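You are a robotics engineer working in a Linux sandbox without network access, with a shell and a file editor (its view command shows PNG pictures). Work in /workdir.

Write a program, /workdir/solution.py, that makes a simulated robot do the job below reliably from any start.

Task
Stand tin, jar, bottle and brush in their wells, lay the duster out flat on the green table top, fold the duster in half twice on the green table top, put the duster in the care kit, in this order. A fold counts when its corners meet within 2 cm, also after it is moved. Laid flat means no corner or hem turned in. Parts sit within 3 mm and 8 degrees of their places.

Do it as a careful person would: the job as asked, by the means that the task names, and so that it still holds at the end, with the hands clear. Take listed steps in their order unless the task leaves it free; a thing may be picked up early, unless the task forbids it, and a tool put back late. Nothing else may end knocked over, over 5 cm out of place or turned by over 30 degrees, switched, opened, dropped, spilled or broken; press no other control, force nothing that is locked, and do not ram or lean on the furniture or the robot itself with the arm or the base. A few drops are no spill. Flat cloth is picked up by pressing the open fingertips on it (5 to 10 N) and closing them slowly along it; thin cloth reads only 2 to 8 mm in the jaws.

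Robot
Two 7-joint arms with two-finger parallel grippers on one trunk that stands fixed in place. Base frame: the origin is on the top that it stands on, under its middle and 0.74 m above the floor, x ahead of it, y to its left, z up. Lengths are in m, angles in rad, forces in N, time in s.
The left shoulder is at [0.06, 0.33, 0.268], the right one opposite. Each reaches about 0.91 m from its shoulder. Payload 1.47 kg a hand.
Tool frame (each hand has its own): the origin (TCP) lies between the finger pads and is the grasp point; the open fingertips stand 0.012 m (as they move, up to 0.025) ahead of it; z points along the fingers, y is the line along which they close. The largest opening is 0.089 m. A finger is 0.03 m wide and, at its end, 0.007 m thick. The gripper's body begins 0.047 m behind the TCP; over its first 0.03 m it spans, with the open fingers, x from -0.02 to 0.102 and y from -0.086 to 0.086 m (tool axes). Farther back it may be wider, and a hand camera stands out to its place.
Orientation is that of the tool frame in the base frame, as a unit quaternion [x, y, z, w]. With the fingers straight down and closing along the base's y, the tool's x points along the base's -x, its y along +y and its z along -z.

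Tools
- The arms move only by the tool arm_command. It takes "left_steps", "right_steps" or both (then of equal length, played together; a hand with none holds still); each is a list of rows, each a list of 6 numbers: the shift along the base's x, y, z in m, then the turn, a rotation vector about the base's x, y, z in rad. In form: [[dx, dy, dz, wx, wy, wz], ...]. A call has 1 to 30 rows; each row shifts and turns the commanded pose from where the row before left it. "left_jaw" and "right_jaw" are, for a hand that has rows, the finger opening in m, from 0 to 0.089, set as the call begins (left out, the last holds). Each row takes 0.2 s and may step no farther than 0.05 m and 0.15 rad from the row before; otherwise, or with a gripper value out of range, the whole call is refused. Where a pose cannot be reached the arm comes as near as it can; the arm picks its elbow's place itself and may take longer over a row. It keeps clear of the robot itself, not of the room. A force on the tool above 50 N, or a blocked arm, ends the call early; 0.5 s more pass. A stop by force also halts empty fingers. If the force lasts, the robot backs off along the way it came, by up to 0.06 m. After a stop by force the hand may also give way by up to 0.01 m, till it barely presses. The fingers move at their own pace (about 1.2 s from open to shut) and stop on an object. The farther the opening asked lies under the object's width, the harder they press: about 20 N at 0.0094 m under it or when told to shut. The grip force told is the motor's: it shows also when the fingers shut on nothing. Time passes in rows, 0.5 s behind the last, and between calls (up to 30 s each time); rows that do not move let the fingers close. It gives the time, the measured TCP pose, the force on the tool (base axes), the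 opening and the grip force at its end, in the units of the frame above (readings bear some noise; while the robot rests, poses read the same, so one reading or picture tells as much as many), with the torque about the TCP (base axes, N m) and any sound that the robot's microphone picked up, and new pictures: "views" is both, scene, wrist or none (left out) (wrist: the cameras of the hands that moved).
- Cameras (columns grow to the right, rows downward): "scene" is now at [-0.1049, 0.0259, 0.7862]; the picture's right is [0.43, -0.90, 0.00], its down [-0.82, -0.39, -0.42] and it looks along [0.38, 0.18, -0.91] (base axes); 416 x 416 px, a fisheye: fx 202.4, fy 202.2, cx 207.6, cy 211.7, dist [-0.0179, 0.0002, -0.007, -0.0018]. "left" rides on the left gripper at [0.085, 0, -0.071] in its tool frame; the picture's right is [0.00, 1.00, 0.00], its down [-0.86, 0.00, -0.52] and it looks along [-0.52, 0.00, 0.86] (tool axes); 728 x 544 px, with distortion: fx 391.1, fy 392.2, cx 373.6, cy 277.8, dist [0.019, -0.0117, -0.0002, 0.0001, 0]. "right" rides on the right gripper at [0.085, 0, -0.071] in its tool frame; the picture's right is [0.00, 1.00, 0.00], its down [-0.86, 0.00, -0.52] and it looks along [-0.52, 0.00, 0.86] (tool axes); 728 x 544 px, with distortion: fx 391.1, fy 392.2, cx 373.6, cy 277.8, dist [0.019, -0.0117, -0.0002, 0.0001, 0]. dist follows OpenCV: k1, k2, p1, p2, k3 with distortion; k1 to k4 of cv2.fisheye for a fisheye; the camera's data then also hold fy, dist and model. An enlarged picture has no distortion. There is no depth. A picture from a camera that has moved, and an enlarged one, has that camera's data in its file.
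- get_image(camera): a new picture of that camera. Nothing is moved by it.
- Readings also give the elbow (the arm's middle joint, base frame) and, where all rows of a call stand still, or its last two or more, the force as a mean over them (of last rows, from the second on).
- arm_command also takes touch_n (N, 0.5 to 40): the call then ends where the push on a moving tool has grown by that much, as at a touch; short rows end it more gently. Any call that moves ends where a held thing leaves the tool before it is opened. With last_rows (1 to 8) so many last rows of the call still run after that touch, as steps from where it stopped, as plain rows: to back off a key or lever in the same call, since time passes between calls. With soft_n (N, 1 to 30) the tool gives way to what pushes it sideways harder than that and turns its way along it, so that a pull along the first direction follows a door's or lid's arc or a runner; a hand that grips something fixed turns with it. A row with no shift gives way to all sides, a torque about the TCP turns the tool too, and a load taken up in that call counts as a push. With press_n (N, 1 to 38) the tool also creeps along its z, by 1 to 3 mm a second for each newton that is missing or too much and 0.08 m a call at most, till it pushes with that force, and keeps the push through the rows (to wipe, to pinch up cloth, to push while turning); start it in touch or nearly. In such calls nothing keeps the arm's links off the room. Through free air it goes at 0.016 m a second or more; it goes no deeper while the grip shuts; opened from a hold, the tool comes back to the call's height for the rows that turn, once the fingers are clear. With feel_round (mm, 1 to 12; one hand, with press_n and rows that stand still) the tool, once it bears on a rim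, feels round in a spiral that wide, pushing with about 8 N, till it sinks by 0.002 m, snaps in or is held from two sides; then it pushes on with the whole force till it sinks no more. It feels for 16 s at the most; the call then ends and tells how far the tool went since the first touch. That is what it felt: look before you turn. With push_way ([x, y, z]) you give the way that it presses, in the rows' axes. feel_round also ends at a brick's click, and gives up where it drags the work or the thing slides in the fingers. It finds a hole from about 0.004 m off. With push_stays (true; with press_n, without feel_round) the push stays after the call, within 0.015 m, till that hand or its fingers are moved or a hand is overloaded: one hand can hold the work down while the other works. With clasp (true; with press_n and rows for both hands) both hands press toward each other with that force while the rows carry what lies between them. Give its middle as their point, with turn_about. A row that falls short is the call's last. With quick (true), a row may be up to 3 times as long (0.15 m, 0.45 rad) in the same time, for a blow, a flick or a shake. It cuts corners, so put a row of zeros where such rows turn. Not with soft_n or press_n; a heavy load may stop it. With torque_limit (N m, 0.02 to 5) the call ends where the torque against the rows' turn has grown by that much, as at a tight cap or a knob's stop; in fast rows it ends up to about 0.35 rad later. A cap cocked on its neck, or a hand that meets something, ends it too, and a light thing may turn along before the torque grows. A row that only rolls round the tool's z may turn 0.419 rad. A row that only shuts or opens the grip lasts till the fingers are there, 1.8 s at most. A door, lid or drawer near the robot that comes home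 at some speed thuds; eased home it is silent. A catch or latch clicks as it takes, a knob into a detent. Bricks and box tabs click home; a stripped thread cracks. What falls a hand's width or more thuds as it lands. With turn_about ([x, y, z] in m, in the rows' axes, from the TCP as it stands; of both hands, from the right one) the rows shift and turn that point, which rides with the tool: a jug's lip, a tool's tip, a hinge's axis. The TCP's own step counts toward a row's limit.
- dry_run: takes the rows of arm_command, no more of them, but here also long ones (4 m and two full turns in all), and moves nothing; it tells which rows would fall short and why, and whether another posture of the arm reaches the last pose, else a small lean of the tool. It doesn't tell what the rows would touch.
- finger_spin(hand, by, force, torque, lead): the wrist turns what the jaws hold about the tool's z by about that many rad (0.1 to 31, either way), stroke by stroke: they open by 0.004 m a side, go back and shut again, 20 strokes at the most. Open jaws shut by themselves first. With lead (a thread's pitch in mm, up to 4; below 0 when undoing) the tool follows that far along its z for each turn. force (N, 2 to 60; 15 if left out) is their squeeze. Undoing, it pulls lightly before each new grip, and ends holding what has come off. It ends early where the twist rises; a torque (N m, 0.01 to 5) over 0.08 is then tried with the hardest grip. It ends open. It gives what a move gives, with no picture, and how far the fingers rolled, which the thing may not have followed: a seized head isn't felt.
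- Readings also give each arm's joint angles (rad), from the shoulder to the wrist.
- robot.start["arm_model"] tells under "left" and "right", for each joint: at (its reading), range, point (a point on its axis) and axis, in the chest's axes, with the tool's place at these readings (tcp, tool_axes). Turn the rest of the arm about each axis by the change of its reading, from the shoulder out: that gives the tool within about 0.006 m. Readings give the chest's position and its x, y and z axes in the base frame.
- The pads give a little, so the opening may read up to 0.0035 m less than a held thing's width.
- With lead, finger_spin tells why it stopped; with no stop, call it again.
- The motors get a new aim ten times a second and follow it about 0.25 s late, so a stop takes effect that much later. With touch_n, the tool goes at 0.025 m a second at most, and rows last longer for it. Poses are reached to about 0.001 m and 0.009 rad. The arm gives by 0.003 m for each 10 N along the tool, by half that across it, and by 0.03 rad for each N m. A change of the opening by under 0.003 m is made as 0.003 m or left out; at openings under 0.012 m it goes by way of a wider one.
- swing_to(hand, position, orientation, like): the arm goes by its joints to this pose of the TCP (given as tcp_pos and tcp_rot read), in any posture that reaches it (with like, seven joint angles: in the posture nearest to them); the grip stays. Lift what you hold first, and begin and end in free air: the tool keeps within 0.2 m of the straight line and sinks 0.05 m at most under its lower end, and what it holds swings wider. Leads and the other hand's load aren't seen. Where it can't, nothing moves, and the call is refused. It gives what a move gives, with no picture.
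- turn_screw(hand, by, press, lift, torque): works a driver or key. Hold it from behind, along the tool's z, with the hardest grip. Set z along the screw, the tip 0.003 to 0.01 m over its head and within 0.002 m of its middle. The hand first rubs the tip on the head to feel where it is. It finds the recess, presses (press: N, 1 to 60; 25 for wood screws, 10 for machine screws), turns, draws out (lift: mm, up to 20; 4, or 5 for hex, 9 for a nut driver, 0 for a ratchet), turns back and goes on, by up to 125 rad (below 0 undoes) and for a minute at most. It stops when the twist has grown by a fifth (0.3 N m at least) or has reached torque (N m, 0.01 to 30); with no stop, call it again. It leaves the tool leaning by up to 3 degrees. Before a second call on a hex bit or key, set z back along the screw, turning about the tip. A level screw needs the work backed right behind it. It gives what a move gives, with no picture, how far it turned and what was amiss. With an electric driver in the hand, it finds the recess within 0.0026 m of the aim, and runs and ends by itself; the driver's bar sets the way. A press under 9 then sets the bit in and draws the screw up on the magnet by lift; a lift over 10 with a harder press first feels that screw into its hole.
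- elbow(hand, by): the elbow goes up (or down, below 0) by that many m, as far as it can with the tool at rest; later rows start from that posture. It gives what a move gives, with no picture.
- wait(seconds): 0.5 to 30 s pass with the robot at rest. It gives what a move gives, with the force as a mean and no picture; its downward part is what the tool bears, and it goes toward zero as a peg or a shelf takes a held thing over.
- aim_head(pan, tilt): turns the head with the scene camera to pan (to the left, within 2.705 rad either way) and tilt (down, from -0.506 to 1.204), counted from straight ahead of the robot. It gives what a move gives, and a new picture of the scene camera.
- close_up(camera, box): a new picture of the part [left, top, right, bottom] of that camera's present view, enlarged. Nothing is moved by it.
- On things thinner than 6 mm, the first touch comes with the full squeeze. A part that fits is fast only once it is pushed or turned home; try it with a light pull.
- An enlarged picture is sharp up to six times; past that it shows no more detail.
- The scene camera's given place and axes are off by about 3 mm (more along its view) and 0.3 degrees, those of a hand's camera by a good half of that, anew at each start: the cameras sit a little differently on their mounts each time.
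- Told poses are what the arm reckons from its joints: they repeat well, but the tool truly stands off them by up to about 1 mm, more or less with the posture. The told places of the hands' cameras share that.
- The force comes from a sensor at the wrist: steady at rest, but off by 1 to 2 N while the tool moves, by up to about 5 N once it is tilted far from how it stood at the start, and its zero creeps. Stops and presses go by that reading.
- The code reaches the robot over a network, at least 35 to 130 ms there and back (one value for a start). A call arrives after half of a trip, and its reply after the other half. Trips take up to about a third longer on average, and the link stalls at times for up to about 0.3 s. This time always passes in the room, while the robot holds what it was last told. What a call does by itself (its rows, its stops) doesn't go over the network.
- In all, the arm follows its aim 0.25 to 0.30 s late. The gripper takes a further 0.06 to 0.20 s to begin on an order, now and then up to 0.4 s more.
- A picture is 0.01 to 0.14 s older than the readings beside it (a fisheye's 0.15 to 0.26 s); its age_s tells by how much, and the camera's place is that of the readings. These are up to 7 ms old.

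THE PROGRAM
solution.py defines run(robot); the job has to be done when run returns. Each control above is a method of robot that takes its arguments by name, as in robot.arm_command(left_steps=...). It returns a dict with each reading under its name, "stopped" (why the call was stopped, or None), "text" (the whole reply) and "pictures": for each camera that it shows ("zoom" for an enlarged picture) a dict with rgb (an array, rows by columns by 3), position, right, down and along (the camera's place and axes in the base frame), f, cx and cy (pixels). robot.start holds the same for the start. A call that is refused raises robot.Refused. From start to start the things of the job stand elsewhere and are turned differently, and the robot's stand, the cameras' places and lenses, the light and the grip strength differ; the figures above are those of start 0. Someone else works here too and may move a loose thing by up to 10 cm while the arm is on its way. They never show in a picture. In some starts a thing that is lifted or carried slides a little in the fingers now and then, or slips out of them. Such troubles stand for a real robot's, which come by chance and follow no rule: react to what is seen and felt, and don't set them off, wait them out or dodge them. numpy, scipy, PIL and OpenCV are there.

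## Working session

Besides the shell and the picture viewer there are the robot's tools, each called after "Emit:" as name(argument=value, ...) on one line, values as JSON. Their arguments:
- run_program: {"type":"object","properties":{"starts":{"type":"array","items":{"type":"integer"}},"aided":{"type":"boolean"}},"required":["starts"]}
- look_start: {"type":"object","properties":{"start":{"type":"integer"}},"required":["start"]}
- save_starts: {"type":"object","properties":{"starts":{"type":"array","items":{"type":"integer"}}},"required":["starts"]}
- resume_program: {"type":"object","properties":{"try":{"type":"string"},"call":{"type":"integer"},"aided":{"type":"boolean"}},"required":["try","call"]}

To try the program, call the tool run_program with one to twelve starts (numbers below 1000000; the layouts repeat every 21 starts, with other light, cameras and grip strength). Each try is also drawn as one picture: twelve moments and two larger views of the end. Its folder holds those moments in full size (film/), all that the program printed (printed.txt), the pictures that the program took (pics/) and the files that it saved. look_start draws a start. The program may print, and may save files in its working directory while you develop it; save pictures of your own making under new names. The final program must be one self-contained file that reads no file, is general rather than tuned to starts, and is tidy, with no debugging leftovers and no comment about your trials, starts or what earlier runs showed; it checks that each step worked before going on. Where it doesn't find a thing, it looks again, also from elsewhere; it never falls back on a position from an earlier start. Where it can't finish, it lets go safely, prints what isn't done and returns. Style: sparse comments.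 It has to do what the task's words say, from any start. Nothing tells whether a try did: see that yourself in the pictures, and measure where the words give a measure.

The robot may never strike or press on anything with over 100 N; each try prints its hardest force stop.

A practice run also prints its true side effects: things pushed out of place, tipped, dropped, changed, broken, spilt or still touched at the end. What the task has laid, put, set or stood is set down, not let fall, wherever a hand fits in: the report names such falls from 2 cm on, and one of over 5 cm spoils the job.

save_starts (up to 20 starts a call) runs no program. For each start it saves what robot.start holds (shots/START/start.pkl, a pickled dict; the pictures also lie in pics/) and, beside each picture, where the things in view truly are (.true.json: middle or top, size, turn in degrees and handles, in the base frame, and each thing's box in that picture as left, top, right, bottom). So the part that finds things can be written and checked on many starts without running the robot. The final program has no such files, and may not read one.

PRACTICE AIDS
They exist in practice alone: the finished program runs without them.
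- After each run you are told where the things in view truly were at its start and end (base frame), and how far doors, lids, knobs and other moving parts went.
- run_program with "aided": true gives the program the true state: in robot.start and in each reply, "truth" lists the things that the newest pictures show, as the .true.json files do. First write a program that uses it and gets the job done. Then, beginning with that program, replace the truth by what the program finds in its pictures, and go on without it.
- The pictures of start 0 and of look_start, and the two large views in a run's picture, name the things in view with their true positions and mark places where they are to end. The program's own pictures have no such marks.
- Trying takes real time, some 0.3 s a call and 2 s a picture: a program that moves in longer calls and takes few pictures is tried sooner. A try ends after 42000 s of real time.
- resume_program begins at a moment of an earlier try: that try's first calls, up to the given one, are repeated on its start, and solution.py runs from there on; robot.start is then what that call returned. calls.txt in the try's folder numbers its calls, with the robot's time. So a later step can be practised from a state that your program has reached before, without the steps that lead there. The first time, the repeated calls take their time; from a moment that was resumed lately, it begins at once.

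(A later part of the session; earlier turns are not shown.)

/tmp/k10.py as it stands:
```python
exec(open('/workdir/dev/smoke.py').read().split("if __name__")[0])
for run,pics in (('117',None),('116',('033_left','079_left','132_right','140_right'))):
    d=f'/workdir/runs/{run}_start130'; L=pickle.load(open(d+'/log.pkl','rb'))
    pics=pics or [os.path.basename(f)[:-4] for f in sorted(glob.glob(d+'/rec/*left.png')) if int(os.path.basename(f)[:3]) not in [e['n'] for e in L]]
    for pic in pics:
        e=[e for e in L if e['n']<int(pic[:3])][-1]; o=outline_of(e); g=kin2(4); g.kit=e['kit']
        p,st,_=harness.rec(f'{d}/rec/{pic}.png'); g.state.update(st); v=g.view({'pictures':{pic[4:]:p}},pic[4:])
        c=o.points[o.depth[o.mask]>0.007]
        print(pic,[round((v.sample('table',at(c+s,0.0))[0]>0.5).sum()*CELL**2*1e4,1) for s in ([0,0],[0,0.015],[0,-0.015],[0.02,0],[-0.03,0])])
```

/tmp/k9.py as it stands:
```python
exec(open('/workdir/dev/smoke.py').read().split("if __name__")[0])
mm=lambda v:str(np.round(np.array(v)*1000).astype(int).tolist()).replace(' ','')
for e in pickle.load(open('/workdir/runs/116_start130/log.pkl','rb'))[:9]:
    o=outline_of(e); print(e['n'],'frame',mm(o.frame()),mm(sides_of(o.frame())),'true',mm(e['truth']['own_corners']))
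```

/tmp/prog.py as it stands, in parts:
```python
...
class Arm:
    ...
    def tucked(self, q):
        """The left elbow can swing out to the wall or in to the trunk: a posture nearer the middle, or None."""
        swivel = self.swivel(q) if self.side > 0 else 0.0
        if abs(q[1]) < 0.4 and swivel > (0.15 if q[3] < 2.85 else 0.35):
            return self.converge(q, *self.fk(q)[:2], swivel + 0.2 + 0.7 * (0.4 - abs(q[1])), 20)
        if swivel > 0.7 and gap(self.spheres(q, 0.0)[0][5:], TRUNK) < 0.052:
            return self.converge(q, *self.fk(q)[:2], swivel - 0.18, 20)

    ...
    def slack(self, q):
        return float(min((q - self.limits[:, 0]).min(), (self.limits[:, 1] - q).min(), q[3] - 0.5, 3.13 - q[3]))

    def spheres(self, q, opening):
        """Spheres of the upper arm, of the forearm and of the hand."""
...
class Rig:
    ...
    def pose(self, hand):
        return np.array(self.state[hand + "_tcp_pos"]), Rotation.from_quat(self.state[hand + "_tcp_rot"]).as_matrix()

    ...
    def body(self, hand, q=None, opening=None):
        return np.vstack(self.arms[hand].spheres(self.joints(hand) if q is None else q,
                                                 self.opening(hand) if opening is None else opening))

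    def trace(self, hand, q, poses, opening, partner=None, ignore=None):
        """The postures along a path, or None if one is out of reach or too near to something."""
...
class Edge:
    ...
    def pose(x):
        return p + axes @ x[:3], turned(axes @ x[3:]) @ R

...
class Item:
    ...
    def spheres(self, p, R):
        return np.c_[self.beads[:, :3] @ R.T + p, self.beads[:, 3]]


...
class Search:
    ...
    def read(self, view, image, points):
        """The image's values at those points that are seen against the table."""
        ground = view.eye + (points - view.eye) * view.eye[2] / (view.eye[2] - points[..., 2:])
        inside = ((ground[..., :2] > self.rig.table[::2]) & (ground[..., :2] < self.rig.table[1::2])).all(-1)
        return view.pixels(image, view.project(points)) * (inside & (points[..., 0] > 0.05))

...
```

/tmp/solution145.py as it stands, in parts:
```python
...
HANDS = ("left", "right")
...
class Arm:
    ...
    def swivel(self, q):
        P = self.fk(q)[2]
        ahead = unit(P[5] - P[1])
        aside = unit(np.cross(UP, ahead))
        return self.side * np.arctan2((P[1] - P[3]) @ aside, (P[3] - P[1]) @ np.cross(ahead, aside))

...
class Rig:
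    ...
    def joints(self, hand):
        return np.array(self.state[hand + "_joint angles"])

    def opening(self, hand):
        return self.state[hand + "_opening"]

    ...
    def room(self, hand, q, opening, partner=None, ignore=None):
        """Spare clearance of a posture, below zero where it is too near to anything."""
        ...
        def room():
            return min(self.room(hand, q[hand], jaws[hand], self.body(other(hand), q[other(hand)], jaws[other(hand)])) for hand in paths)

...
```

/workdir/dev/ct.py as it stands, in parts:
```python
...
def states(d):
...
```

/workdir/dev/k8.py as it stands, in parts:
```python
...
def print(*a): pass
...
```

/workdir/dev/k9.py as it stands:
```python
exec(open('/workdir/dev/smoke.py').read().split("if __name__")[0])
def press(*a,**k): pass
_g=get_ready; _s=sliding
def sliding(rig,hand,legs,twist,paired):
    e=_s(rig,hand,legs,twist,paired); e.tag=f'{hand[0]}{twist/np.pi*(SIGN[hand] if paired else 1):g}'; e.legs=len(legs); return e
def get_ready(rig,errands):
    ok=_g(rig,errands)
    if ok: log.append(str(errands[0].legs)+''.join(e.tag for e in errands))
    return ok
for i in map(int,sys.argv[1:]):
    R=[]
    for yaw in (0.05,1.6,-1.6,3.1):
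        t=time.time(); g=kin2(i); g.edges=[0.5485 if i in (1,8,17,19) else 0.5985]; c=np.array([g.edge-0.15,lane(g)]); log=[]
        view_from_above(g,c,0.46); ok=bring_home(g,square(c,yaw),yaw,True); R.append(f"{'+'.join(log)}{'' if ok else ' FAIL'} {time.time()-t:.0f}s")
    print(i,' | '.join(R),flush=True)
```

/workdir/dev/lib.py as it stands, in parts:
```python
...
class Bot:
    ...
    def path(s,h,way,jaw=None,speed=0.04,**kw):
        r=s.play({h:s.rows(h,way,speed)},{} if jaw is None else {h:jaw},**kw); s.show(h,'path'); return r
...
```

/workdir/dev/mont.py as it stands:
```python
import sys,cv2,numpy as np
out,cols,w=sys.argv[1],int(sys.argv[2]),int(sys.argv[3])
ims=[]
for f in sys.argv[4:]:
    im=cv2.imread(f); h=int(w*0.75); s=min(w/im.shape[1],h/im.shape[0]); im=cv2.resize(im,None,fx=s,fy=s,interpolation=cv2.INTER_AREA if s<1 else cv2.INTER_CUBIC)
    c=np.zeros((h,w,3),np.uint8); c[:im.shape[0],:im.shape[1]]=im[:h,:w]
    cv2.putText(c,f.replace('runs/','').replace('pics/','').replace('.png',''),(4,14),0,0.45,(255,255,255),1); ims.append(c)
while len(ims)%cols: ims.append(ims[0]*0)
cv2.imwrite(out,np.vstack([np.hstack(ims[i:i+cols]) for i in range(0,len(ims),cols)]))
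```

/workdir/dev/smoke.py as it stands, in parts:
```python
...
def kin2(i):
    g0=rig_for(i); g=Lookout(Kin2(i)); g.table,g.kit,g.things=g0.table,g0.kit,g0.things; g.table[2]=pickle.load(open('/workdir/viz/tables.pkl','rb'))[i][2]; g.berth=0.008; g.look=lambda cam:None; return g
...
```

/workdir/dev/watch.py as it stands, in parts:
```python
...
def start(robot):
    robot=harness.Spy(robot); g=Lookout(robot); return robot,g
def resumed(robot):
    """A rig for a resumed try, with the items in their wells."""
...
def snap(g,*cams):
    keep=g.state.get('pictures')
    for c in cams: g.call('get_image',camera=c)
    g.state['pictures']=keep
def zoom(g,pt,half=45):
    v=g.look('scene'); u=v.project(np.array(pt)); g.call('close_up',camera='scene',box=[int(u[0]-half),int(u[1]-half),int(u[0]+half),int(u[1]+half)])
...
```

Emit:
resume_program(try="145_start232", call=538, aided=true)

```text
start 232: the program ran to its end; ended at 1140 s after 32 calls; force stops 0; side effects: none; picture: runs/147_start232/film.png
truly, at the start (base frame, m): care kit middle [0.402, -0.195, 0.015], turned 93.0 degrees; horsehair brush middle [0.241, -0.336, 0.018], turned 10.0 degrees; balm tin middle [0.185, -0.089, 0.014], turned 56.0 degrees; wax jar middle [0.176, -0.27, 0.021], turned 160.0 degrees; lotion bottle middle [0.192, -0.184, 0.042], turned -40.0 degrees; duster middle [0.291, 0.143, 0.018], its own corners [[0.34, 0.034, 0.001], [0.328, 0.132, 0.005], [0.19, 0.223, 0.001], [0.312, 0.133, 0.045]], 19% lying open; green table top top [0.2, 0.062, 0.0], turned 0.0 degrees; care kit top [0.399, -0.145, 0.005], turned 93.0 degrees
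truly, at the end (base frame, m): care kit middle [0.402, -0.196, 0.015], turned 93.0 degrees; horsehair brush middle [0.407, -0.294, 0.03], turned -177.0 degrees; balm tin middle [0.469, -0.279, 0.026], turned -4.0 degrees; wax jar middle [0.343, -0.276, 0.033], turned 119.0 degrees; lotion bottle middle [0.344, -0.321, 0.054], turned -174.0 degrees; duster middle [0.389, -0.146, 0.01], its own corners [[0.34, -0.223, 0.016], [0.338, -0.218, 0.015], [0.335, -0.217, 0.006], [0.34, -0.222, 0.012]], 24% lying open; green table top top [0.2, 0.062, 0.0], turned 0.0 degrees; care kit top [0.399, -0.145, 0.005], turned 93.0 degrees
```

```bash
cd /workdir; grep "^##" runs/147_start232/trace.txt | cut -c1-230
```

```text
## look n=2 area 0.242 sides [132 138 141 131] 0.24 
## before[144,154] 6/18 [[2,-2,25],[0,3,23],[-3,2,8],[1,-3,21]] top 0.029
## pat True
## look n=12 area 0.242 sides [132 139 138 131] 0.24 
## patB[145,153] 7/13 [[2,-3,17],[-1,3,15],[-3,3,6],[1,-3,13]] top 0.028
## pat True
## look n=23 area 0.242 sides [131 139 139 131] 0.24 
## patTip[145,153] 8/11 [[2,-3,14],[-1,2,13],[-3,3,6],[2,-2,11]] top 0.027
## pat True
## look n=32 area 0.241 sides [129 142 140 131] 0.24 
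## patDeep[146,154] 8/13 [[2,-3,16],[0,2,15],[-3,3,6],[2,-2,12]] top 0.025
```

```bash
cd /workdir && cat > dev/now.py <<'EOF'
def run(robot):
    text=robot.start['text']
    robot,g=resumed(robot); g.berth=0.008
    print(text); print(g.table)
    for h in HANDS: print(h,g.joints(h).tolist(),g.room(h,g.joints(h),g.opening(h)),g.arms[h].swivel(g.joints(h)))
    snap(g,'scene','left','right')
EOF
sed -n 355,430p /tmp/solution145.py
```

```text
        partner = self.body(other(hand)) if partner is None else partner
        floor, postures = min(0.0, self.room(hand, q, opening, partner, ignore) - 0.001), []
        for p, R in poses:
            q = self.arms[hand].advance(q, p, R)
            if q is None or self.room(hand, q, opening, partner, ignore) < floor:
                return None
            postures.append(q)
        return postures

    def trace_both(self, paths, start=None, opening=None, strict=False, give=0.0):
        """The postures at the end of paths played together, or None."""
        def room():
            return min(self.room(hand, q[hand], jaws[hand], self.body(other(hand), q[other(hand)], jaws[other(hand)])) for hand in paths)

        jaws = {hand: opening if opening and hand in paths else self.opening(hand) for hand in HANDS}
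        q = {hand: self.joints(hand) for hand in HANDS} | (start or {})
        floor = 0.0 if strict else min(-give, room() - 0.001)
        for poses in zip(*paths.values()):
            for hand, pose in zip(paths, poses):
                q[hand] = self.arms[hand].advance(q[hand], *pose)
                if q[hand] is None:
                    return None
            if room() < floor:
                return None
        return q

    def postures(self, hand, p, R, opening, partner=None, ignore=None):
        for swivel in (0.8, 1.0, 0.55, 0.3, 0.0, -0.3) if hand == "left" else (0.0, -0.35, 0.35, -0.7, 0.7):
            q = self.arms[hand].posture(p, R, swivel)
            if q is None:
                return
            if self.room(hand, q, opening, partner, ignore) >= 0:
                yield q

    def set_elbow(self, hand, q):
        now, wanted = (self.arms[hand].fk(v)[2][3, 2] for v in (self.joints(hand), q))
        self.call("elbow", hand=hand, by=float(wanted - now))

    def rows_ahead(self, path):
        """Tuck the left elbow in if need be; gives how many poses of its path it can follow before it needs that again."""
        arm, q = self.arms["left"], self.joints("left")
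        tucked = arm.tucked(q)
        if tucked is not None and self.room("left", tucked, self.opening("left")) > -0.01:
            self.set_elbow("left", tucked)
            q = self.joints("left")
        limit, slack = max(self.table[3], self.leftmost(q) + 0.002), min(-0.01, arm.slack(q) - 0.02)
        for count, pose in enumerate(path, 1):
            q = arm.converge(q, *pose)
            if q is None or self.leftmost(q) > limit or arm.slack(q) < slack:
                if count == 1:
                    raise Retry("the left arm could meet the wall")
                return count - 1
            if arm.tucked(q) is not None:
                return count
        return len(path)

    def leftmost(self, q):
        spheres = self.body("left", q)[5:ARM_BEADS]
        return (spheres[:, 1] + spheres[:, 3]).max()

    def glide(self, paths, jaws=None, **options):
        """Follow poses with one hand or both; the paths are of equal length."""
        stops = [dict(zip(paths, poses)) for poses in zip(*paths.values())]
        paths = together({hand: self.aims[hand] for hand in paths}, *stops, step=0.049, turn=0.148)
        while True:
            count = self.rows_ahead(paths["left"][:30]) if "left" in paths else 30
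            arguments = {hand + "_jaw": float(w) for hand, w in (jaws or {}).items()}
            for hand, path in paths.items():
                chain = [self.aims[hand]] + path[:count]
                rows = np.array([np.r_[b[0] - a[0], rotvec_of(b[1] @ a[1].T)] for a, b in zip(chain, chain[1:])])
                rows[0] /= max(1.0, norm(rows[0, :3]) / 0.0495, norm(rows[0, 3:]) / 0.149)
                arguments[hand + "_steps"], self.aims[hand] = rows.tolist(), chain[-1]
            reply = self.call("arm_command", **arguments, **options)
            paths, jaws = {hand: path[count:] for hand, path in paths.items()}, None
            if reply["stopped"] or not all(paths.values()):
                return reply
```

Emit:
resume_program(try="145_start236", call=332, aided=true)

```text
start 236: the program crashed; ended at 685 s after 0 calls; force stops 0; side effects: care cloth is still touched; picture: runs/148_start236/film.png
truly, at the start (base frame, m): care kit middle [0.451, -0.152, 0.015], turned 96.0 degrees; horsehair brush middle [0.203, -0.195, 0.018], turned -158.0 degrees; balm tin middle [0.214, 0.024, 0.014], turned 112.0 degrees; wax jar middle [0.287, -0.357, 0.021], turned 123.0 degrees; lotion bottle middle [0.178, -0.054, 0.042], turned 41.0 degrees; duster middle [0.343, 0.28, 0.02], its own corners [[0.384, 0.165, 0.001], [0.379, 0.273, 0.003], [0.252, 0.386, 0.001], [0.374, 0.253, 0.051]], 19% lying open; green table top top [0.25, 0.062, 0.0], turned 0.0 degrees; care kit top [0.446, -0.101, 0.005], turned 96.0 degrees
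truly, at the end (base frame, m): care kit middle [0.451, -0.152, 0.015], turned 96.0 degrees; horsehair brush middle [0.46, -0.249, 0.03], turned -174.0 degrees; balm tin middle [0.521, -0.231, 0.026], turned 51.0 degrees; wax jar middle [0.396, -0.234, 0.033], turned 136.0 degrees; lotion bottle middle [0.399, -0.281, 0.054], turned 70.0 degrees; duster middle [0.385, 0.255, 0.005], its own corners [[0.541, 0.226, 0.001], [0.48, 0.387, 0.001], [0.232, 0.34, 0.001], [0.353, 0.073, 0.001]], 66% lying open; care kit top [0.446, -0.101, 0.005], turned 96.0 degrees
Traceback (most recent call last):
  File "<string>", line 4, in run
  File "<string>", line 34, in print
ValueError: The truth value of an array with more than one element is ambiguous. Use a.any() or a.all()
```

```bash
cd /workdir; cat runs/148_start236/trace.txt | cut -c1-600; python dev/mont.py /tmp/m.png 3 640 runs/148_start236/rec/*.png runs/145_start236/pics/369_left.png runs/145_start236/pics/387_left.png
```

```text
## clock: 684.7
left_tcp_pos: [0.3934, 0.2194, 0.0169]
left_tcp_rot: [0.168, 0.986, 0.004, -0.017]
left_contact_force: [-0.7, -0.1, 5.9]
left_moment: [-0.14, -0.08, -0.09]
left_opening: 0.0809
left_finger_force: 2.5
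left_joint angles: [-1.29, -0.939, 1.712, 2.538, 1.243, 1.009, 2.269]
left_elbow: [0.0432, 0.084, 0.4349]
right_tcp_pos: [0.3301, -0.3856, 0.3304]
right_tcp_rot: [0.985, -0.001, 0.174, 0.0]
right_contact_force: [-0.4, 0.2, 0.2]
right_moment: [-0.04, -0.03, -0.01]
right_opening: 0.0499
right_finger_force: 0.0
right_joint angles: [-0.901, -1.108, 0.342, 2.576, 0.536, 1.384, -0.73]
right_elbow: [-0.0759, -0.131, 0.4429]
left joints allow a turn about the tool's z of: [5.934, -0.698]
chest position: [-0.0, 0.0001, 0.2681]
chest axes: [[1.0, 0.0, 0.0001], [0.0, 1.0, 0.0], [-0.0001, 0.0, 1.0]]
head pan, tilt: [0.424, 1.201]
## [-0.095  0.595 -0.094  0.525][ WARN:0@0.010] global loadsave.cpp:275 findDecoder imread_('runs/148_start236/rec/*.png'): can't open/read file: check file path/integrity
Traceback (most recent call last):
  File "/workdir/dev/mont.py", line 5, in <module>
    im=cv2.imread(f); h=int(w*0.75); s=min(w/im.shape[1],h/im.shape[0]); im=cv2.resize(im,None,fx=s,fy=s,interpolation=cv2.INTER_AREA if s<1 else cv2.INTER_CUBIC)
                                             ^^^^^^^^
AttributeError: 'NoneType' object has no attribute 'shape'
```

View /tmp/m.png

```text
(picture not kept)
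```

```bash
cd /workdir && cat > dev/now.py <<'EOF'
def run(robot):
    robot,g=resumed(robot); g.berth=0.008
    print(str({k:v for k,v in robot.start.items() if k in('stopped','sound')}), str(list(robot.start)))
    h='left'; q=g.joints(h); u,l,t=g.arms[h].spheres(q,0.08)
    print('room',g.room(h,q,0.08),'swivel',g.arms[h].swivel(q),'trunk',gap(u[5:],TRUNK),gap(l,TRUNK),'tucked',g.arms[h].tucked(q), 'slack',g.arms[h].slack(q))
    snap(g,'scene','left','right')
EOF
grep -h -B3 "was blocked" runs/1[2-4]*/trace.txt | grep "blocked" | cut -c1-330 | sort | uniq -c | sort -rn | head -8; grep -h "leant on" runs/144*/trace.txt | cut -c1-300 | head
```

```text
      8 ## an arm was blocked
      1 ## CRASH ns/120_start130/prog.py", line 440, in eased     return function(*arguments)   File "/workdir/runs/120_start130/prog.py", line 2015, in take_across     slip_out(rig, [errand.hand for errand in errands])     ~~~~~~~~^^^^^^^^^^^^^^^^^^^^^^^^^^^^^^^^^^^^^^^^^^   File "solution.py", line 8, in slip_out     _s(g,['left']); s
      1       > the right upper arm leant on something, up to 55 N | stopped in row 5 (right hand): the arm was blocked (upper arm on something outside); the commanded pose is now the measured one
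      1       > the right upper arm leant on something, up to 16 N | stopped in row 5 (right hand): the arm was blocked (upper arm on something outside); the commanded pose is now the measured one
      1       > the right forearm leant on something, up to 57 N | stopped in row 15 (right hand): the arm was blocked (forearm on something outside); the commanded pose is now the measured one
      1       > the left forearm leant on something, up to 54 N | stopped in row 8 (left hand): the arm was blocked (forearm on the other arm); the commanded pose is now the measured one
      1       > the left forearm leant on something, up to 25 N | stopped in row 7 (left hand): the arm was blocked (forearm on something outside); the commanded pose is now the measured one
      1       > stopped in row 1 (left hand): the arm was blocked (arm near the other arm); the commanded pose is now the measured one
      > the left forearm leant on something, up to 16 N
      > the left forearm leant on something, up to 13 N
      > the left forearm leant on something, up to 54 N | stopped in row 8 (left hand): the arm was blocked (forearm on the other arm); the commanded pose is now the measured one
      > the left forearm leant on something, up to 6 N
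      > the right forearm leant on something, up to 57 N | stopped in row 15 (right hand): the arm was blocked (forearm on something outside); the commanded pose is now the measured one
      > the right forearm leant on something, up to 12 N | stopped in row 4 (right hand): the held thing left the tool; the commanded pose is now the measured one
      > the left forearm leant on something, up to 49 N
      > the left forearm leant on something, up to 48 N
      > the left forearm leant on something, up to 8 N
      > the left forearm leant on something, up to 8 N
```

Emit:
resume_program(try="145_start236", call=332, aided=true)

```text
start 236: the program ran to its end; ended at 685 s after 3 calls; force stops 0; side effects: care cloth is still touched; picture: runs/149_start236/film.png
truly, at the start (base frame, m): care kit middle [0.451, -0.152, 0.015], turned 96.0 degrees; horsehair brush middle [0.203, -0.195, 0.018], turned -158.0 degrees; balm tin middle [0.214, 0.024, 0.014], turned 112.0 degrees; wax jar middle [0.287, -0.357, 0.021], turned 123.0 degrees; lotion bottle middle [0.178, -0.054, 0.042], turned 41.0 degrees; duster middle [0.343, 0.28, 0.02], its own corners [[0.384, 0.165, 0.001], [0.379, 0.273, 0.003], [0.252, 0.386, 0.001], [0.374, 0.253, 0.051]], 19% lying open; green table top top [0.25, 0.062, 0.0], turned 0.0 degrees; care kit top [0.446, -0.101, 0.005], turned 96.0 degrees
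truly, at the end (base frame, m): care kit middle [0.451, -0.152, 0.015], turned 96.0 degrees; horsehair brush middle [0.46, -0.249, 0.03], turned -174.0 degrees; balm tin middle [0.521, -0.231, 0.026], turned 51.0 degrees; wax jar middle [0.396, -0.234, 0.033], turned 136.0 degrees; lotion bottle middle [0.399, -0.281, 0.054], turned 70.0 degrees; duster middle [0.385, 0.255, 0.005], its own corners [[0.541, 0.226, 0.001], [0.48, 0.387, 0.001], [0.232, 0.34, 0.001], [0.354, 0.073, 0.001]], 66% lying open; care kit top [0.446, -0.101, 0.005], turned 96.0 degrees
```

```bash
cd /workdir; cat runs/149_start236/trace.txt | cut -c1-700; python dev/mont.py /tmp/m.png 3 640 runs/149_start236/rec/*.png runs/145_start236/pics/344_left.png runs/145_start236/pics/369_left.png runs/145_start236/pics/387_left.png
```

```text
## {'stopped': None} ['stopped', 'text', 'clock', 'left_tcp_pos', 'left_tcp_rot', 'left_contact_force', 'left_moment', 'left_opening', 'left_finger_force', 'left_joint angles', 'left_elbow', 'right_tcp_pos', 'right_tcp_rot', 'right_contact_force', 'right_moment', 'right_opening', 'right_finger_force', 'right_joint angles', 'right_elbow', "left joints allow a turn about the tool's z of", 'chest position', 'chest axes', 'head pan, tilt', 'truth', 'pictures', 'arm_model']
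## room 0.003539405175522301 swivel 0.9258090717793255 trunk 0.05320059758616584 0.1372616104770926 tucked None slack 0.5920000000000001
[1 t=None 1s] get_image {'camera': 'scene'}
      cloth [[0.541, 0.226, 0.001], [0.48, 0.387, 0.001], [0.232, 0.34, 0.001], [0.353, 0.073, 0.001]] open 0.66 top 0.028 {}
[2 t=None 2s] get_image {'camera': 'left'}
      cloth [[0.541, 0.226, 0.001], [0.48, 0.387, 0.001], [0.232, 0.34, 0.001], [0.354, 0.073, 0.001]] open 0.66 top 0.028 {}
[3 t=None 3s] get_image {'camera': 'right'}
      cloth [[0.541, 0.226, 0.001], [0.48, 0.387, 0.001], [0.232, 0.34, 0.001], [0.354, 0.073, 0.001]] open 0.66 top 0.028 {}
```

View /tmp/m.png

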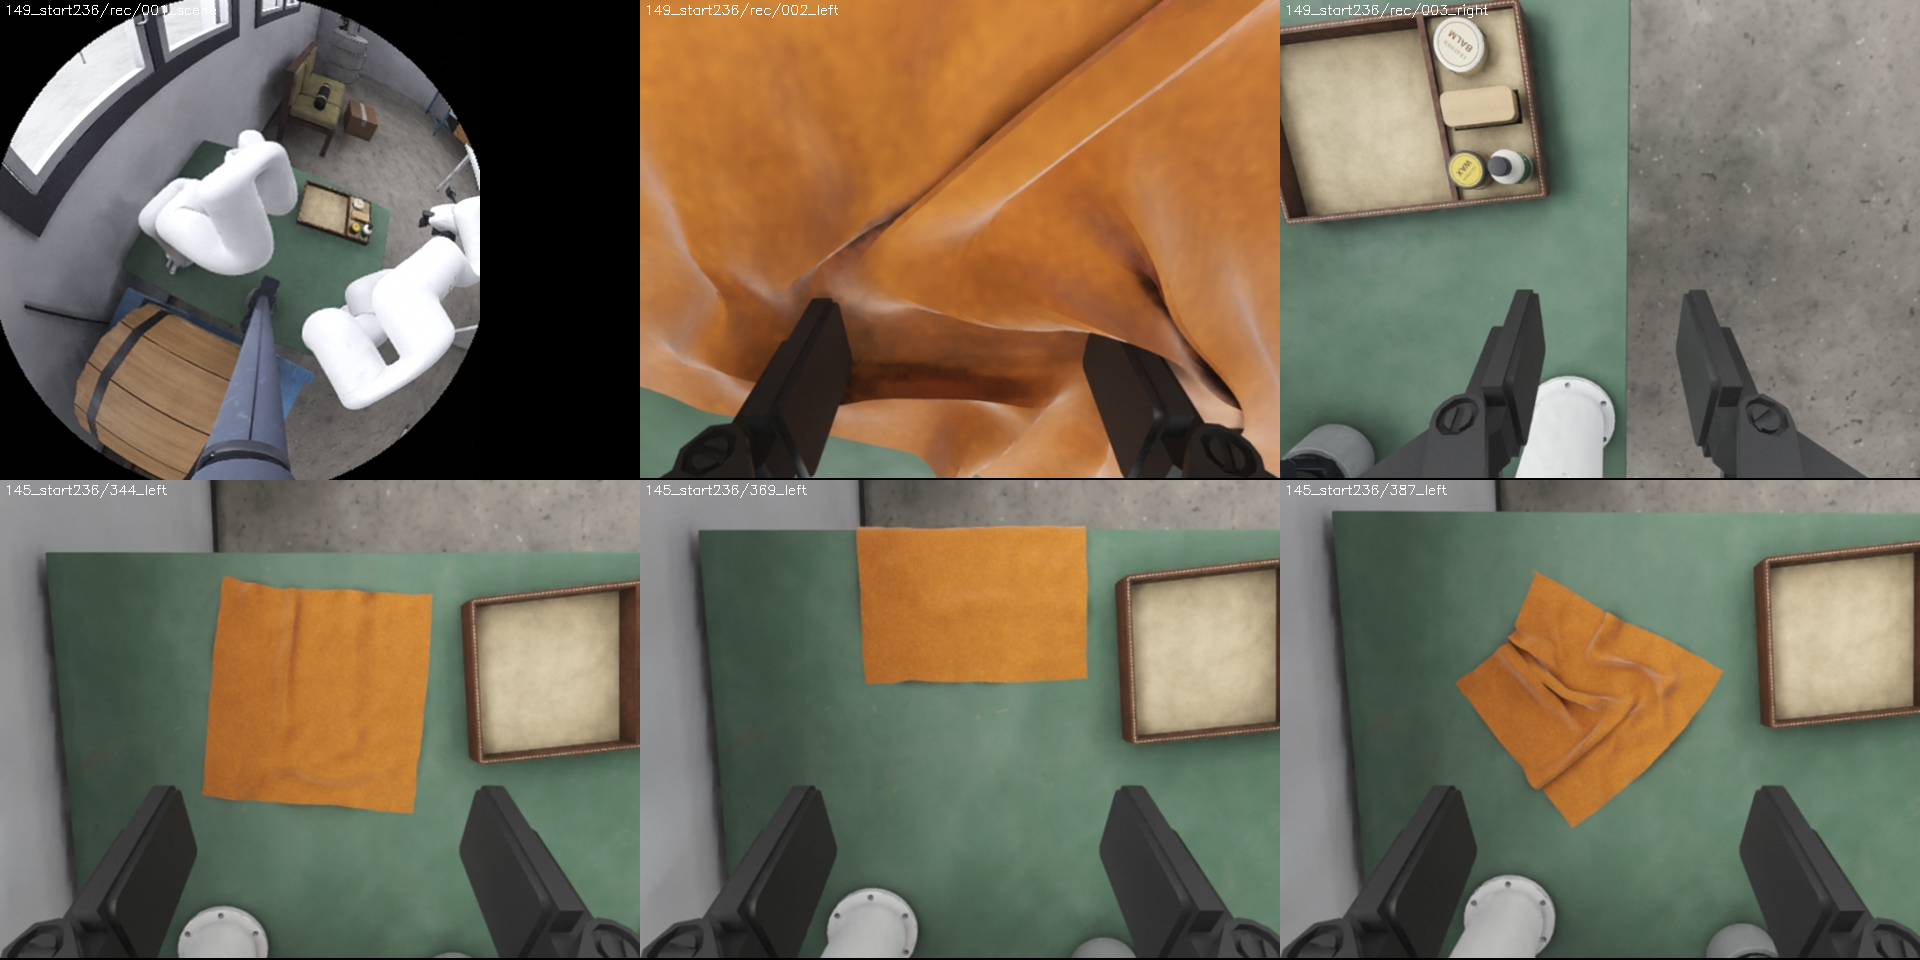

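```bash
cd /workdir && cat > dev/now.py <<'EOF'
def run(robot):
    robot,g=resumed(robot); g.berth=0.008
    for h in HANDS: print(h,str(g.joints(h).tolist()),str(g.pose(h)[0]),g.room(h,g.joints(h),0.05),g.arms[h].swivel(g.joints(h)))
    a,b=g.body('left'),g.body('right'); D=cdist(a[:,:3],b[:,:3])-a[:,3:]-b[:,3]
    print('gaps',str([(int(i),int(j),round(D[i,j]*1000)) for i,j in zip(*np.unravel_index(np.argsort(D,None)[:10],D.shape))]))
    snap(g,'scene'); zoom(g,(a[:,:3][np.unravel_index(D.argmin(),D.shape)[0]]+b[:,:3][np.unravel_index(D.argmin(),D.shape)[1]])/2,50)
    robot.wait(seconds=0.5)
EOF
cat dev/ct2.py; cat dev/k10.py | head -60
```

```text
exec(open('/workdir/dev/ct.py').read().split("\nif __name__")[0])
N=names(); R=[]
for pat in sys.argv[1:]:
  for d in sorted(glob.glob('/workdir/runs/'+pat+'*')):
    if not os.path.exists(d+'/trace.txt'): continue
    g=kin2(int(d.split('start')[-1])%21)
    for s in states(d):
        A,B=(g.body(h,s['q'][h],s['o'][h]) for h in HANDS); D=cdist(A[:,:3],B[:,:3])-A[:,3:]-B[:,3]
        if D[:30,:30].min()<0.05: R.append((d[-12:],s['n'],'leant' in s['msg'],'blocked' in s['msg'],D[:30,:30],s['line'].split('] ')[1][:50],[round(g.arms[h].swivel(s['q'][h]),2) for h in HANDS]))
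pickle.dump(R,open('/tmp/ct2.pkl','wb'))
B=sorted(R,key=lambda r:r[4][15:19,15:19].min()); seen=collections.Counter()
for r in B:
    if r[4][15:19,15:19].min()>0.042: break
    key=(r[0],r[1]//12); seen[key]+=1
    if seen[key]==1 or r[2]: print(r[0],r[1],'LEAN'*r[2],round(r[4][15:19,15:19].min()*1000),np.array(np.unravel_index(r[4][15:19,15:19].argmin(),(4,4)))+15,round(r[4][17,17]*1000),r[5],r[6])
M=np.min([r[4] for r in R if not r[2]],0); print((M[11:,11:]*1000).round().astype(int).clip(0,99))
exec(open('/workdir/dev/k9.py').read().split("\nfor i in map")[0])
def overlook(*a): return 'looked'
def entry(run,n): return [e for e in pickle.load(open(f'/workdir/runs/{run}/log.pkl','rb')) if e['n']==n][0]
for i in range(0,21,2):
    g=kin2(i); log=[]; P=tray_place(g); o=rect(placed([0.017,0],P),P[2],np.array([0.06,0.075])); view_from_above(g,o.centre,0.32)
    print(i,smooth_pleat(g,o,(0.1445,0.1445),placed([0.07,-0.1],P))=='looked',log,(local(tips(g,'left' if log[0][1]=='l' else 'right'),P)*1000).round(),end='; ')
print()
def spread(*a): return None
class Done(Exception): pass
def overlook(*a): raise Done()
for run,n in (('144_start229',340),('144_start229',410),('144_start229',489),('144_start229',540),('144_start217',791),('144_start217',832),('144_start217',633)):
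    i=int(run[-3:])%21; g=kin2(i); g.edges=[0.5485 if i in (1,8,17,19) else 0.5985]; e=entry(run,n); o=outline_of(e); log=[]; t=time.time(); view_from_above(g,o.centre,0.46)
    try: spread_best(g,o,[])
    except (Done,Retry) as x: print(run,n,repr(x),log,len(g.robot.log),round(time.time()-t),flush=True)
```

Emit:
resume_program(try="145_start236", call=315, aided=true)

```text
start 236: the program ran to its end; ended at 644 s after 4 calls; force stops 0; side effects: care cloth is still touched; picture: runs/150_start236/film.png
truly, at the start (base frame, m): care kit middle [0.451, -0.152, 0.015], turned 96.0 degrees; horsehair brush middle [0.203, -0.195, 0.018], turned -158.0 degrees; balm tin middle [0.214, 0.024, 0.014], turned 112.0 degrees; wax jar middle [0.287, -0.357, 0.021], turned 123.0 degrees; lotion bottle middle [0.178, -0.054, 0.042], turned 41.0 degrees; duster middle [0.343, 0.28, 0.02], its own corners [[0.384, 0.165, 0.001], [0.379, 0.273, 0.003], [0.252, 0.386, 0.001], [0.374, 0.253, 0.051]], 19% lying open; green table top top [0.25, 0.062, 0.0], turned 0.0 degrees; care kit top [0.446, -0.101, 0.005], turned 96.0 degrees
truly, at the end (base frame, m): care kit middle [0.451, -0.152, 0.015], turned 96.0 degrees; duster middle [0.539, 0.189, -0.017], its own corners [[0.419, 0.034, 0.001], [0.604, 0.052, -0.103], [0.587, 0.338, -0.087], [0.402, 0.324, 0.001]], 68% lying open; green table top top [0.25, 0.062, 0.0], turned 0.0 degrees; care kit top [0.446, -0.101, 0.005], turned 96.0 degrees
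```

```bash
cd /workdir; cat runs/150_start236/trace.txt | cut -c1-700; python dev/mont.py /tmp/m.png 2 800 runs/150_start236/rec/*.png
```

```text
## left [-1.937, -0.819, 1.995, 2.142, 1.019, 0.904, -0.576] [0.5327 0.2774 0.0243] 0.003683561414183703 0.728771651027341
## right [-1.73, -0.977, 2.29, 1.578, 0.782, 0.841, 0.344] [0.5342 0.0924 0.0255] 0.00361569696605835 0.6733888254746822
## gaps [(59, 48, 36), (17, 18, 40), (17, 19, 43), (25, 26, 45), (20, 25, 46), (18, 19, 48), (12, 17, 48), (18, 20, 48), (59, 47, 50), (60, 48, 50)]
[1 t=None 1s] get_image {'camera': 'scene'}
      cloth [[0.419, 0.034, 0.001], [0.608, 0.052, -0.104], [0.584, 0.337, -0.086], [0.402, 0.324, 0.001]] open 0.67 top 0.01 {}
[2 t=None 2s] get_image {'camera': 'scene'}
      cloth [[0.419, 0.034, 0.001], [0.603, 0.051, -0.103], [0.586, 0.338, -0.087], [0.402, 0.324, 0.001]] open 0.68 top 0.01 {}
[3 t=None 3s] close_up {'camera': 'scene'}
      cloth [[0.419, 0.034, 0.001], [0.606, 0.052, -0.103], [0.591, 0.339, -0.088], [0.402, 0.324, 0.001]] open 0.68 top 0.01 {}
[4 t=643.5 5s] wait {'seconds': 0.5}
      > the left upper arm leant on something, up to 29 N
```

View /tmp/m.png

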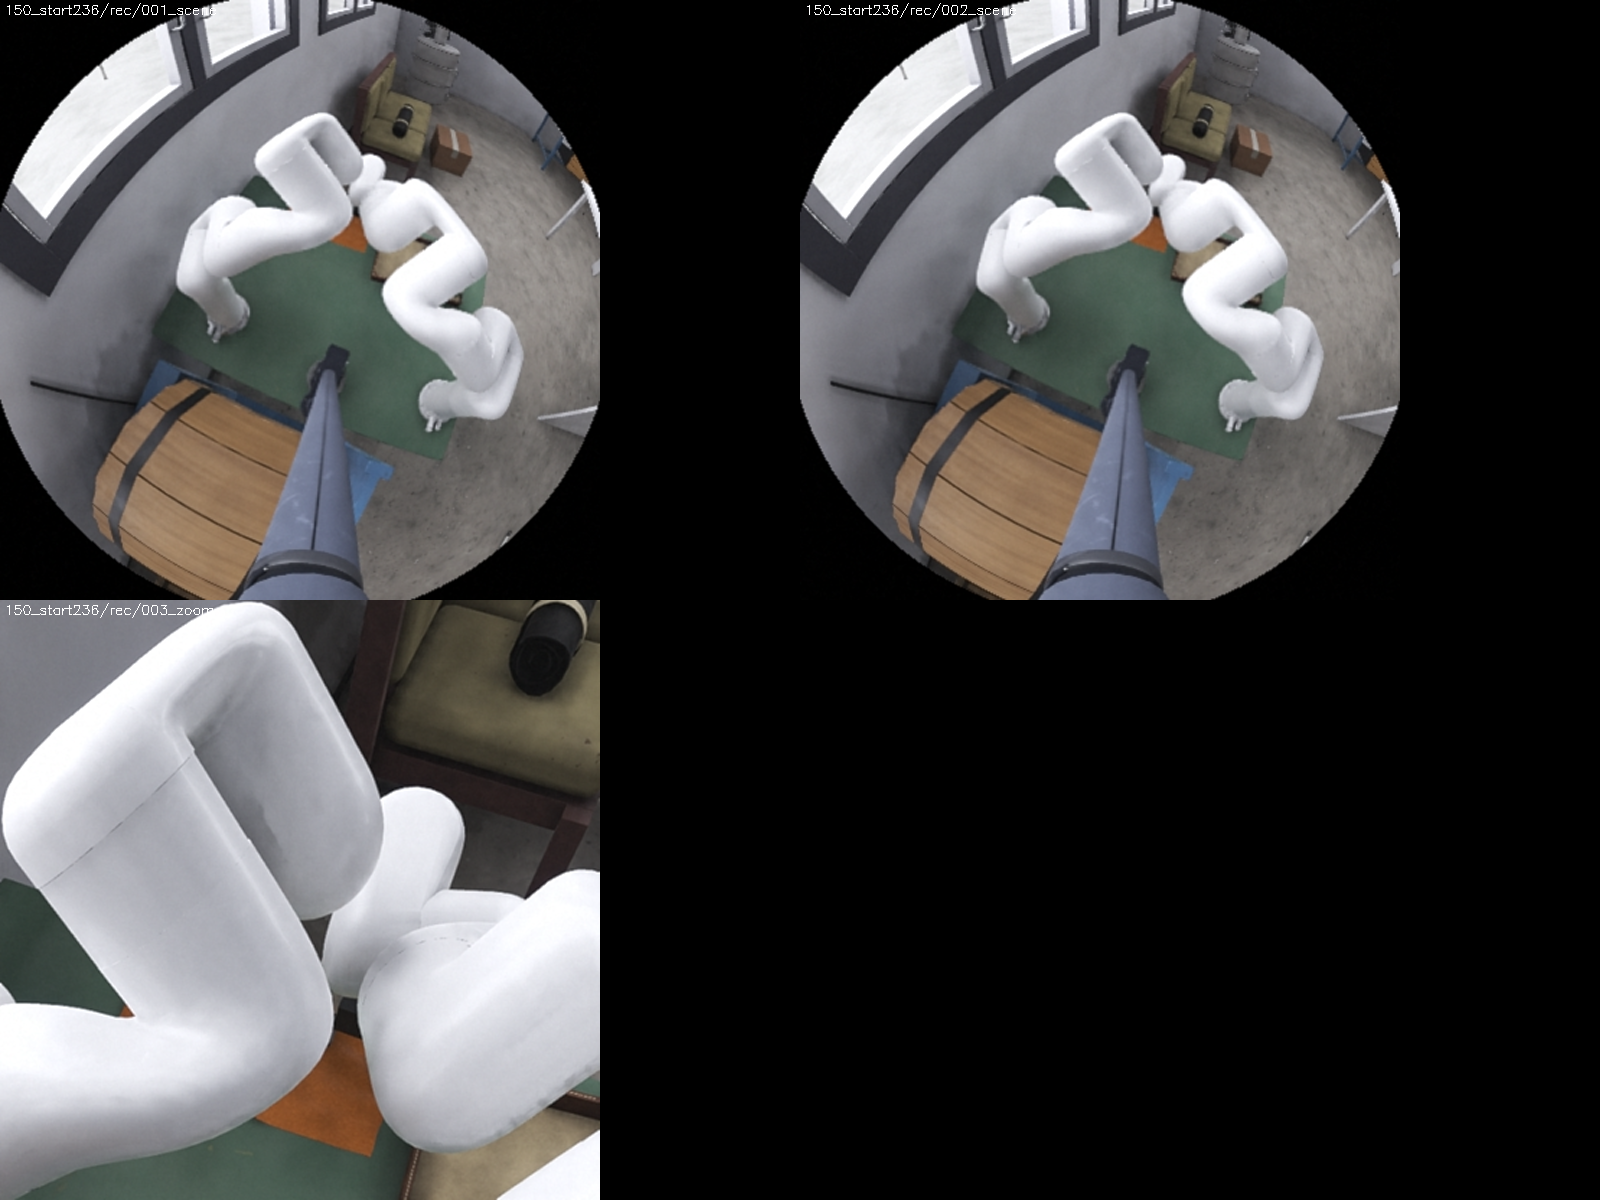

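```bash
cd /workdir && cat > dev/ct3.py <<'EOF'
exec(open('/workdir/dev/ct.py').read().split("\nif __name")[0])
R=[]
for pat in sys.argv[1:]:
  for d in sorted(glob.glob('/workdir/runs/'+pat+'*')):
    if not os.path.exists(d+'/trace.txt'): continue
    g=kin2(int(d.split('start')[-1])%21)
    for s in states(d):
        A,B=(g.body(h,s['q'][h],s['o'][h]) for h in HANDS); D=cdist(A[:,:3],B[:,:3])-A[:,3:]-B[:,3]
        v=min(D[12,17],D[17,12],D[12,12])
        if v<0.07: R.append((v,d[-12:],s['n'],'upper arm leant' in s['msg'],(np.array([D[12,17],D[17,12],D[12,12],D[17,17]])*1000).round(),s['line'].split('] ')[1][:150]))
seen=collections.Counter()
for r in sorted(R,key=lambda r:r[0]):
    key=(r[1],r[2]//12); seen[key]+=1
    if seen[key]==1 or r[3]: print(*r[1:])
EOF
time python dev/ct3.py 14 13 | head -70; cat dev/k7.py; cat dev/k9.py
```

```text
144_start223 402 False [ 42. 125.  97.  21.] arm_command {'press_n': 5, 'push_way': [0, 0, -1]} L n=11 p=[0.5349, 0.2196, 0.0246
144_start217 924 False [ 43. 124.  98.  20.] arm_command {'press_n': 5, 'push_way': [0, 0, -1]} L n=11 p=[0.4758, 0.2246, 0.0246
144_start223 579 False [ 45. 137. 107.  32.] arm_command {'press_n': 5, 'push_way': [0, 0, -1]} L n=10 p=[0.5325, 0.22, 0.0243
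144_start214 400 False [ 49. 139. 111.  35.] arm_command {'press_n': 5, 'push_way': [0, 0, -1]} L n=10 p=[0.533, 0.2199, 0.0242
144_start213 636 False [ 50. 123. 101.  23.] arm_command {'press_n': 5, 'push_way': [0, 0, -1]} L n=6 p=[0.5435, 0.1867, 0.024
140_start171 673 False [ 53. 143. 110.  43.] arm_command {} L n=15 p=[0.5103, 0.2265, 0.0321
144_start213 634 False [ 53. 140. 114.  39.] arm_command {'press_n': 5, 'push_way': [0, 0, -1]} L n=5 p=[0.4976, 0.2249, 0.024
144_start223 601 False [ 54. 122. 104.  23.] arm_command {'press_n': 5, 'push_way': [0, 0, -1]} L n=6 p=[0.5446, 0.18, 0.0239
144_start217 922 False [ 58. 129. 115.  26.] arm_command {'press_n': 5, 'push_way': [0, 0, -1]} L n=5 p=[0.4118, 0.2209, 0.0239
141_start197 636 False [ 58. 169. 141.  61.] arm_command {'press_n': 6, 'push_way': [0, 0, -1]} L n=5 p=[0.3503, 0.2824, 0.0292
144_start222 873 False [ 60. 167. 133.  61.] arm_command {'press_n': 5, 'push_way': [0, 0, -1]} L n=11 p=[0.5328, 0.2576, 0.0244
144_start226 707 False [ 60. 148. 123.  43.] arm_command {'press_n': 5, 'push_way': [0, 0, -1]} L n=10 p=[0.5352, 0.2408, 0.0246
141_start197 635 False [ 61. 169. 142.  60.] arm_command {} L n=17 p=[0.3498, 0.2825, 0.0355
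144_start226 770 False [ 62. 167. 132.  66.] arm_command {'press_n': 5, 'push_way': [0, 0, -1]} L n=4 p=[0.5453, 0.2307, 0.0246
141_start191 571 False [ 62. 139. 116.  37.] arm_command {'left_jaw': 0.0, 'right_jaw': 0.0, 'press_n': 8.0, 'push_way': [0, 0, -1]} L n=4 p=[0.4617, 0.2295, 0.028
144_start213 648 False [ 62. 130. 114.  30.] arm_command {'press_n': 5, 'push_way': [0, 0, -1]} L n=5 p=[0.5454, 0.1855, 0.0241
140_start171 629 False [ 63. 126. 116.  24.] arm_command {'press_n': 6, 'push_way': [0, 0, -1]} L n=5 p=[0.5107, 0.1955, 0.0265
144_start222 752 False [ 63. 178. 137.  78.] arm_command {'press_n': 5, 'push_way': [0, 0, -1]} L n=5 p=[0.5435, 0.2475, 0.024
144_start223 599 False [ 64. 137. 118.  39.] arm_command {'press_n': 5, 'push_way': [0, 0, -1]} L n=5 p=[0.486, 0.2172, 0.0246
142_start207 125 False [ 64. 161. 132.  58.] arm_command {'press_n': 5, 'push_way': [0, 0, -1]} L n=10 p=[0.5323, 0.2322, 0.0239
141_start194 380 False [ 65. 171. 139.  66.] arm_command {'press_n': 6, 'push_way': [0, 0, -1]} L n=5 p=[0.3972, 0.2858, 0.0278
141_start204 370 False [ 66. 176. 151.  67.] arm_command {'press_n': 8.0, 'push_way': [0, 0, -1]} L n=5 p=[0.3505, 0.2587, 0.0273
141_start204 372 False [ 67. 176. 152.  68.] arm_command {'left_jaw': 0.0, 'right_jaw': 0.0, 'press_n': 8.0, 'push_way': [0, 0, -1]} L n=4 p=[0.3505, 0.2575, 0.0286
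144_start222 945 False [ 67. 180. 142.  80.] arm_command {'press_n': 5, 'push_way': [0, 0, -1]} L n=4 p=[0.543, 0.2479, 0.0239
141_start208 635 False [ 67. 193. 151.  87.] arm_command {} L n=17 p=[0.3823, 0.3212, 0.0343
141_start208 637 False [ 68. 192. 150.  87.] arm_command {'press_n': 6, 'push_way': [0, 0, -1]} L n=5 p=[0.3835, 0.3201, 0.0314
144_start229 257 False [ 68. 199. 154.  91.] arm_command {'press_n': 8.0, 'push_way': [0, 0, -1]} L n=5 p=[0.4486, 0.3158, 0.0245
140_start171 662 False [ 68. 121. 104.  29.] arm_command {'left_jaw': 0.046, 'right_jaw': 0.046} L n=4 p=[0.4589, 0.2648, 0.0825
144_start216 682 False [ 68. 143. 124.  45.] arm_command {'press_n': 5, 'push_way': [0, 0, -1]} L n=5 p=[0.5458, 0.1893, 0.0243
141_start208 538 False [ 69. 184. 152.  77.] arm_command {'press_n': 6, 'push_way': [0, 0, -1]} L n=5 p=[0.3835, 0.3058, 0.0284
142_start207 246 False [ 69. 166. 136.  65.] arm_command {'press_n': 5, 'push_way': [0, 0, -1]} L n=4 p=[0.5429, 0.2221, 0.0237
140_start171 616 False [ 69. 148. 129.  50.] arm_command {'press_n': 8.0, 'push_way': [0, 0, -1]} L n=5 p=[0.4768, 0.2435, 0.0246
144_start214 477 False [ 69. 136. 120.  39.] arm_command {'press_n': 5, 'push_way': [0, 0, -1]} L n=6 p=[0.5435, 0.1804, 0.0239
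141_start208 863 False [ 69. 175. 146.  67.] arm_command {'press_n': 6, 'push_way': [0, 0, -1]} L n=5 p=[0.3836, 0.3159, 0.028
143_start207 112 False [ 70. 167. 137.  67.] arm_command {'press_n': 5, 'push_way': [0, 0, -1]} L n=4 p=[0.5432, 0.2228, 0.0239
exec(open('/workdir/dev/smoke.py').read().split("if __name__")[0])
side=0.289; Piece.held=lambda s:True
def check_unmoved(*a): pass
def press(*a,**k): pass
_cp=make_room
def make_room(g,paths):
    n=len(g.robot.log); ok=_cp(g,paths)
    if len(g.robot.log)>n: print('elbow',end=' ')
    if not ok: print('WHY',why(g,[dict(zip(paths,p)) for p in zip(*paths.values())],opening=g.opening(list(paths)[0])))
    return ok
for i in map(int,sys.argv[1:]):
    t=time.time(); g=kin2(i); g.edges=[0.5485 if i in (1,8,17,19) else 0.5985]; half=[0,0]
    _slide=globals().setdefault('slide0',slide)
    def slide(rig,leg):
        global cur
        A,B=np.array(leg); ok=_slide(rig,leg); print("s"+str(len(A)-2)+"!"*(not ok),end=" "); c=placed(local(cur[:2],A),B); cur=np.r_[c,cur[2]+(B[2]-A[2])*0.965]; return ok
    def overlook(rig,*a):
        view_from_above(rig,np.clip(cur[:2],[0.3,-0.32],[0.5,0.25]),a[0]); return rect(cur[:2],cur[2],np.array(half))
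    try:
        cur=np.array([0.4,lane(g),0.05]); half=[side/2,side/2]; fold(g,Piece(g,overlook(g,0.4),0.0,(side,side))); print(i,'F1',end=' ')
        cur=np.r_[g.cloth[0],0]; half=[side/4,side/2]; fold(g,Piece(g,overlook(g,0.4),-np.pi/2,(side,side/2))); print('F2',end=' ')
        cur=np.r_[g.cloth[0],0]; half=[side/4,side/4]; pack(g,Piece(g,overlook(g,0.32),-np.pi/2,(side/2,side/2))); print('packed',end=' ')
    except Retry as e: print(i,e,end=' ')
    print(''.join(g.robot.log).count('m'),''.join(g.robot.log).count('S'),round(time.time()-t),flush=True)
exec(open('/workdir/dev/smoke.py').read().split("if __name__")[0])
def press(*a,**k): pass
_g=get_ready; _s=sliding
def sliding(rig,hand,legs,twist,paired):
    e=_s(rig,hand,legs,twist,paired); e.tag=f'{hand[0]}{twist/np.pi*(SIGN[hand] if paired else 1):g}'; e.legs=len(legs); return e
def get_ready(rig,errands):
    ok=_g(rig,errands)
    if ok: log.append(str(errands[0].legs)+''.join(e.tag for e in errands))
    return ok
for i in map(int,sys.argv[1:]):
    R=[]
    for yaw in (0.05,1.6,-1.6,3.1):
        t=time.time(); g=kin2(i); g.edges=[0.5485 if i in (1,8,17,19) else 0.5985]; c=np.array([g.edge-0.15,lane(g)]); log=[]
        view_from_above(g,c,0.46); ok=bring_home(g,square(c,yaw),yaw,True); R.append(f"{'+'.join(log)}{'' if ok else ' FAIL'} {time.time()-t:.0f}s")
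    print(i,' | '.join(R),flush=True)
real	0m35.368s
user	0m34.044s
sys	0m0.599s
```

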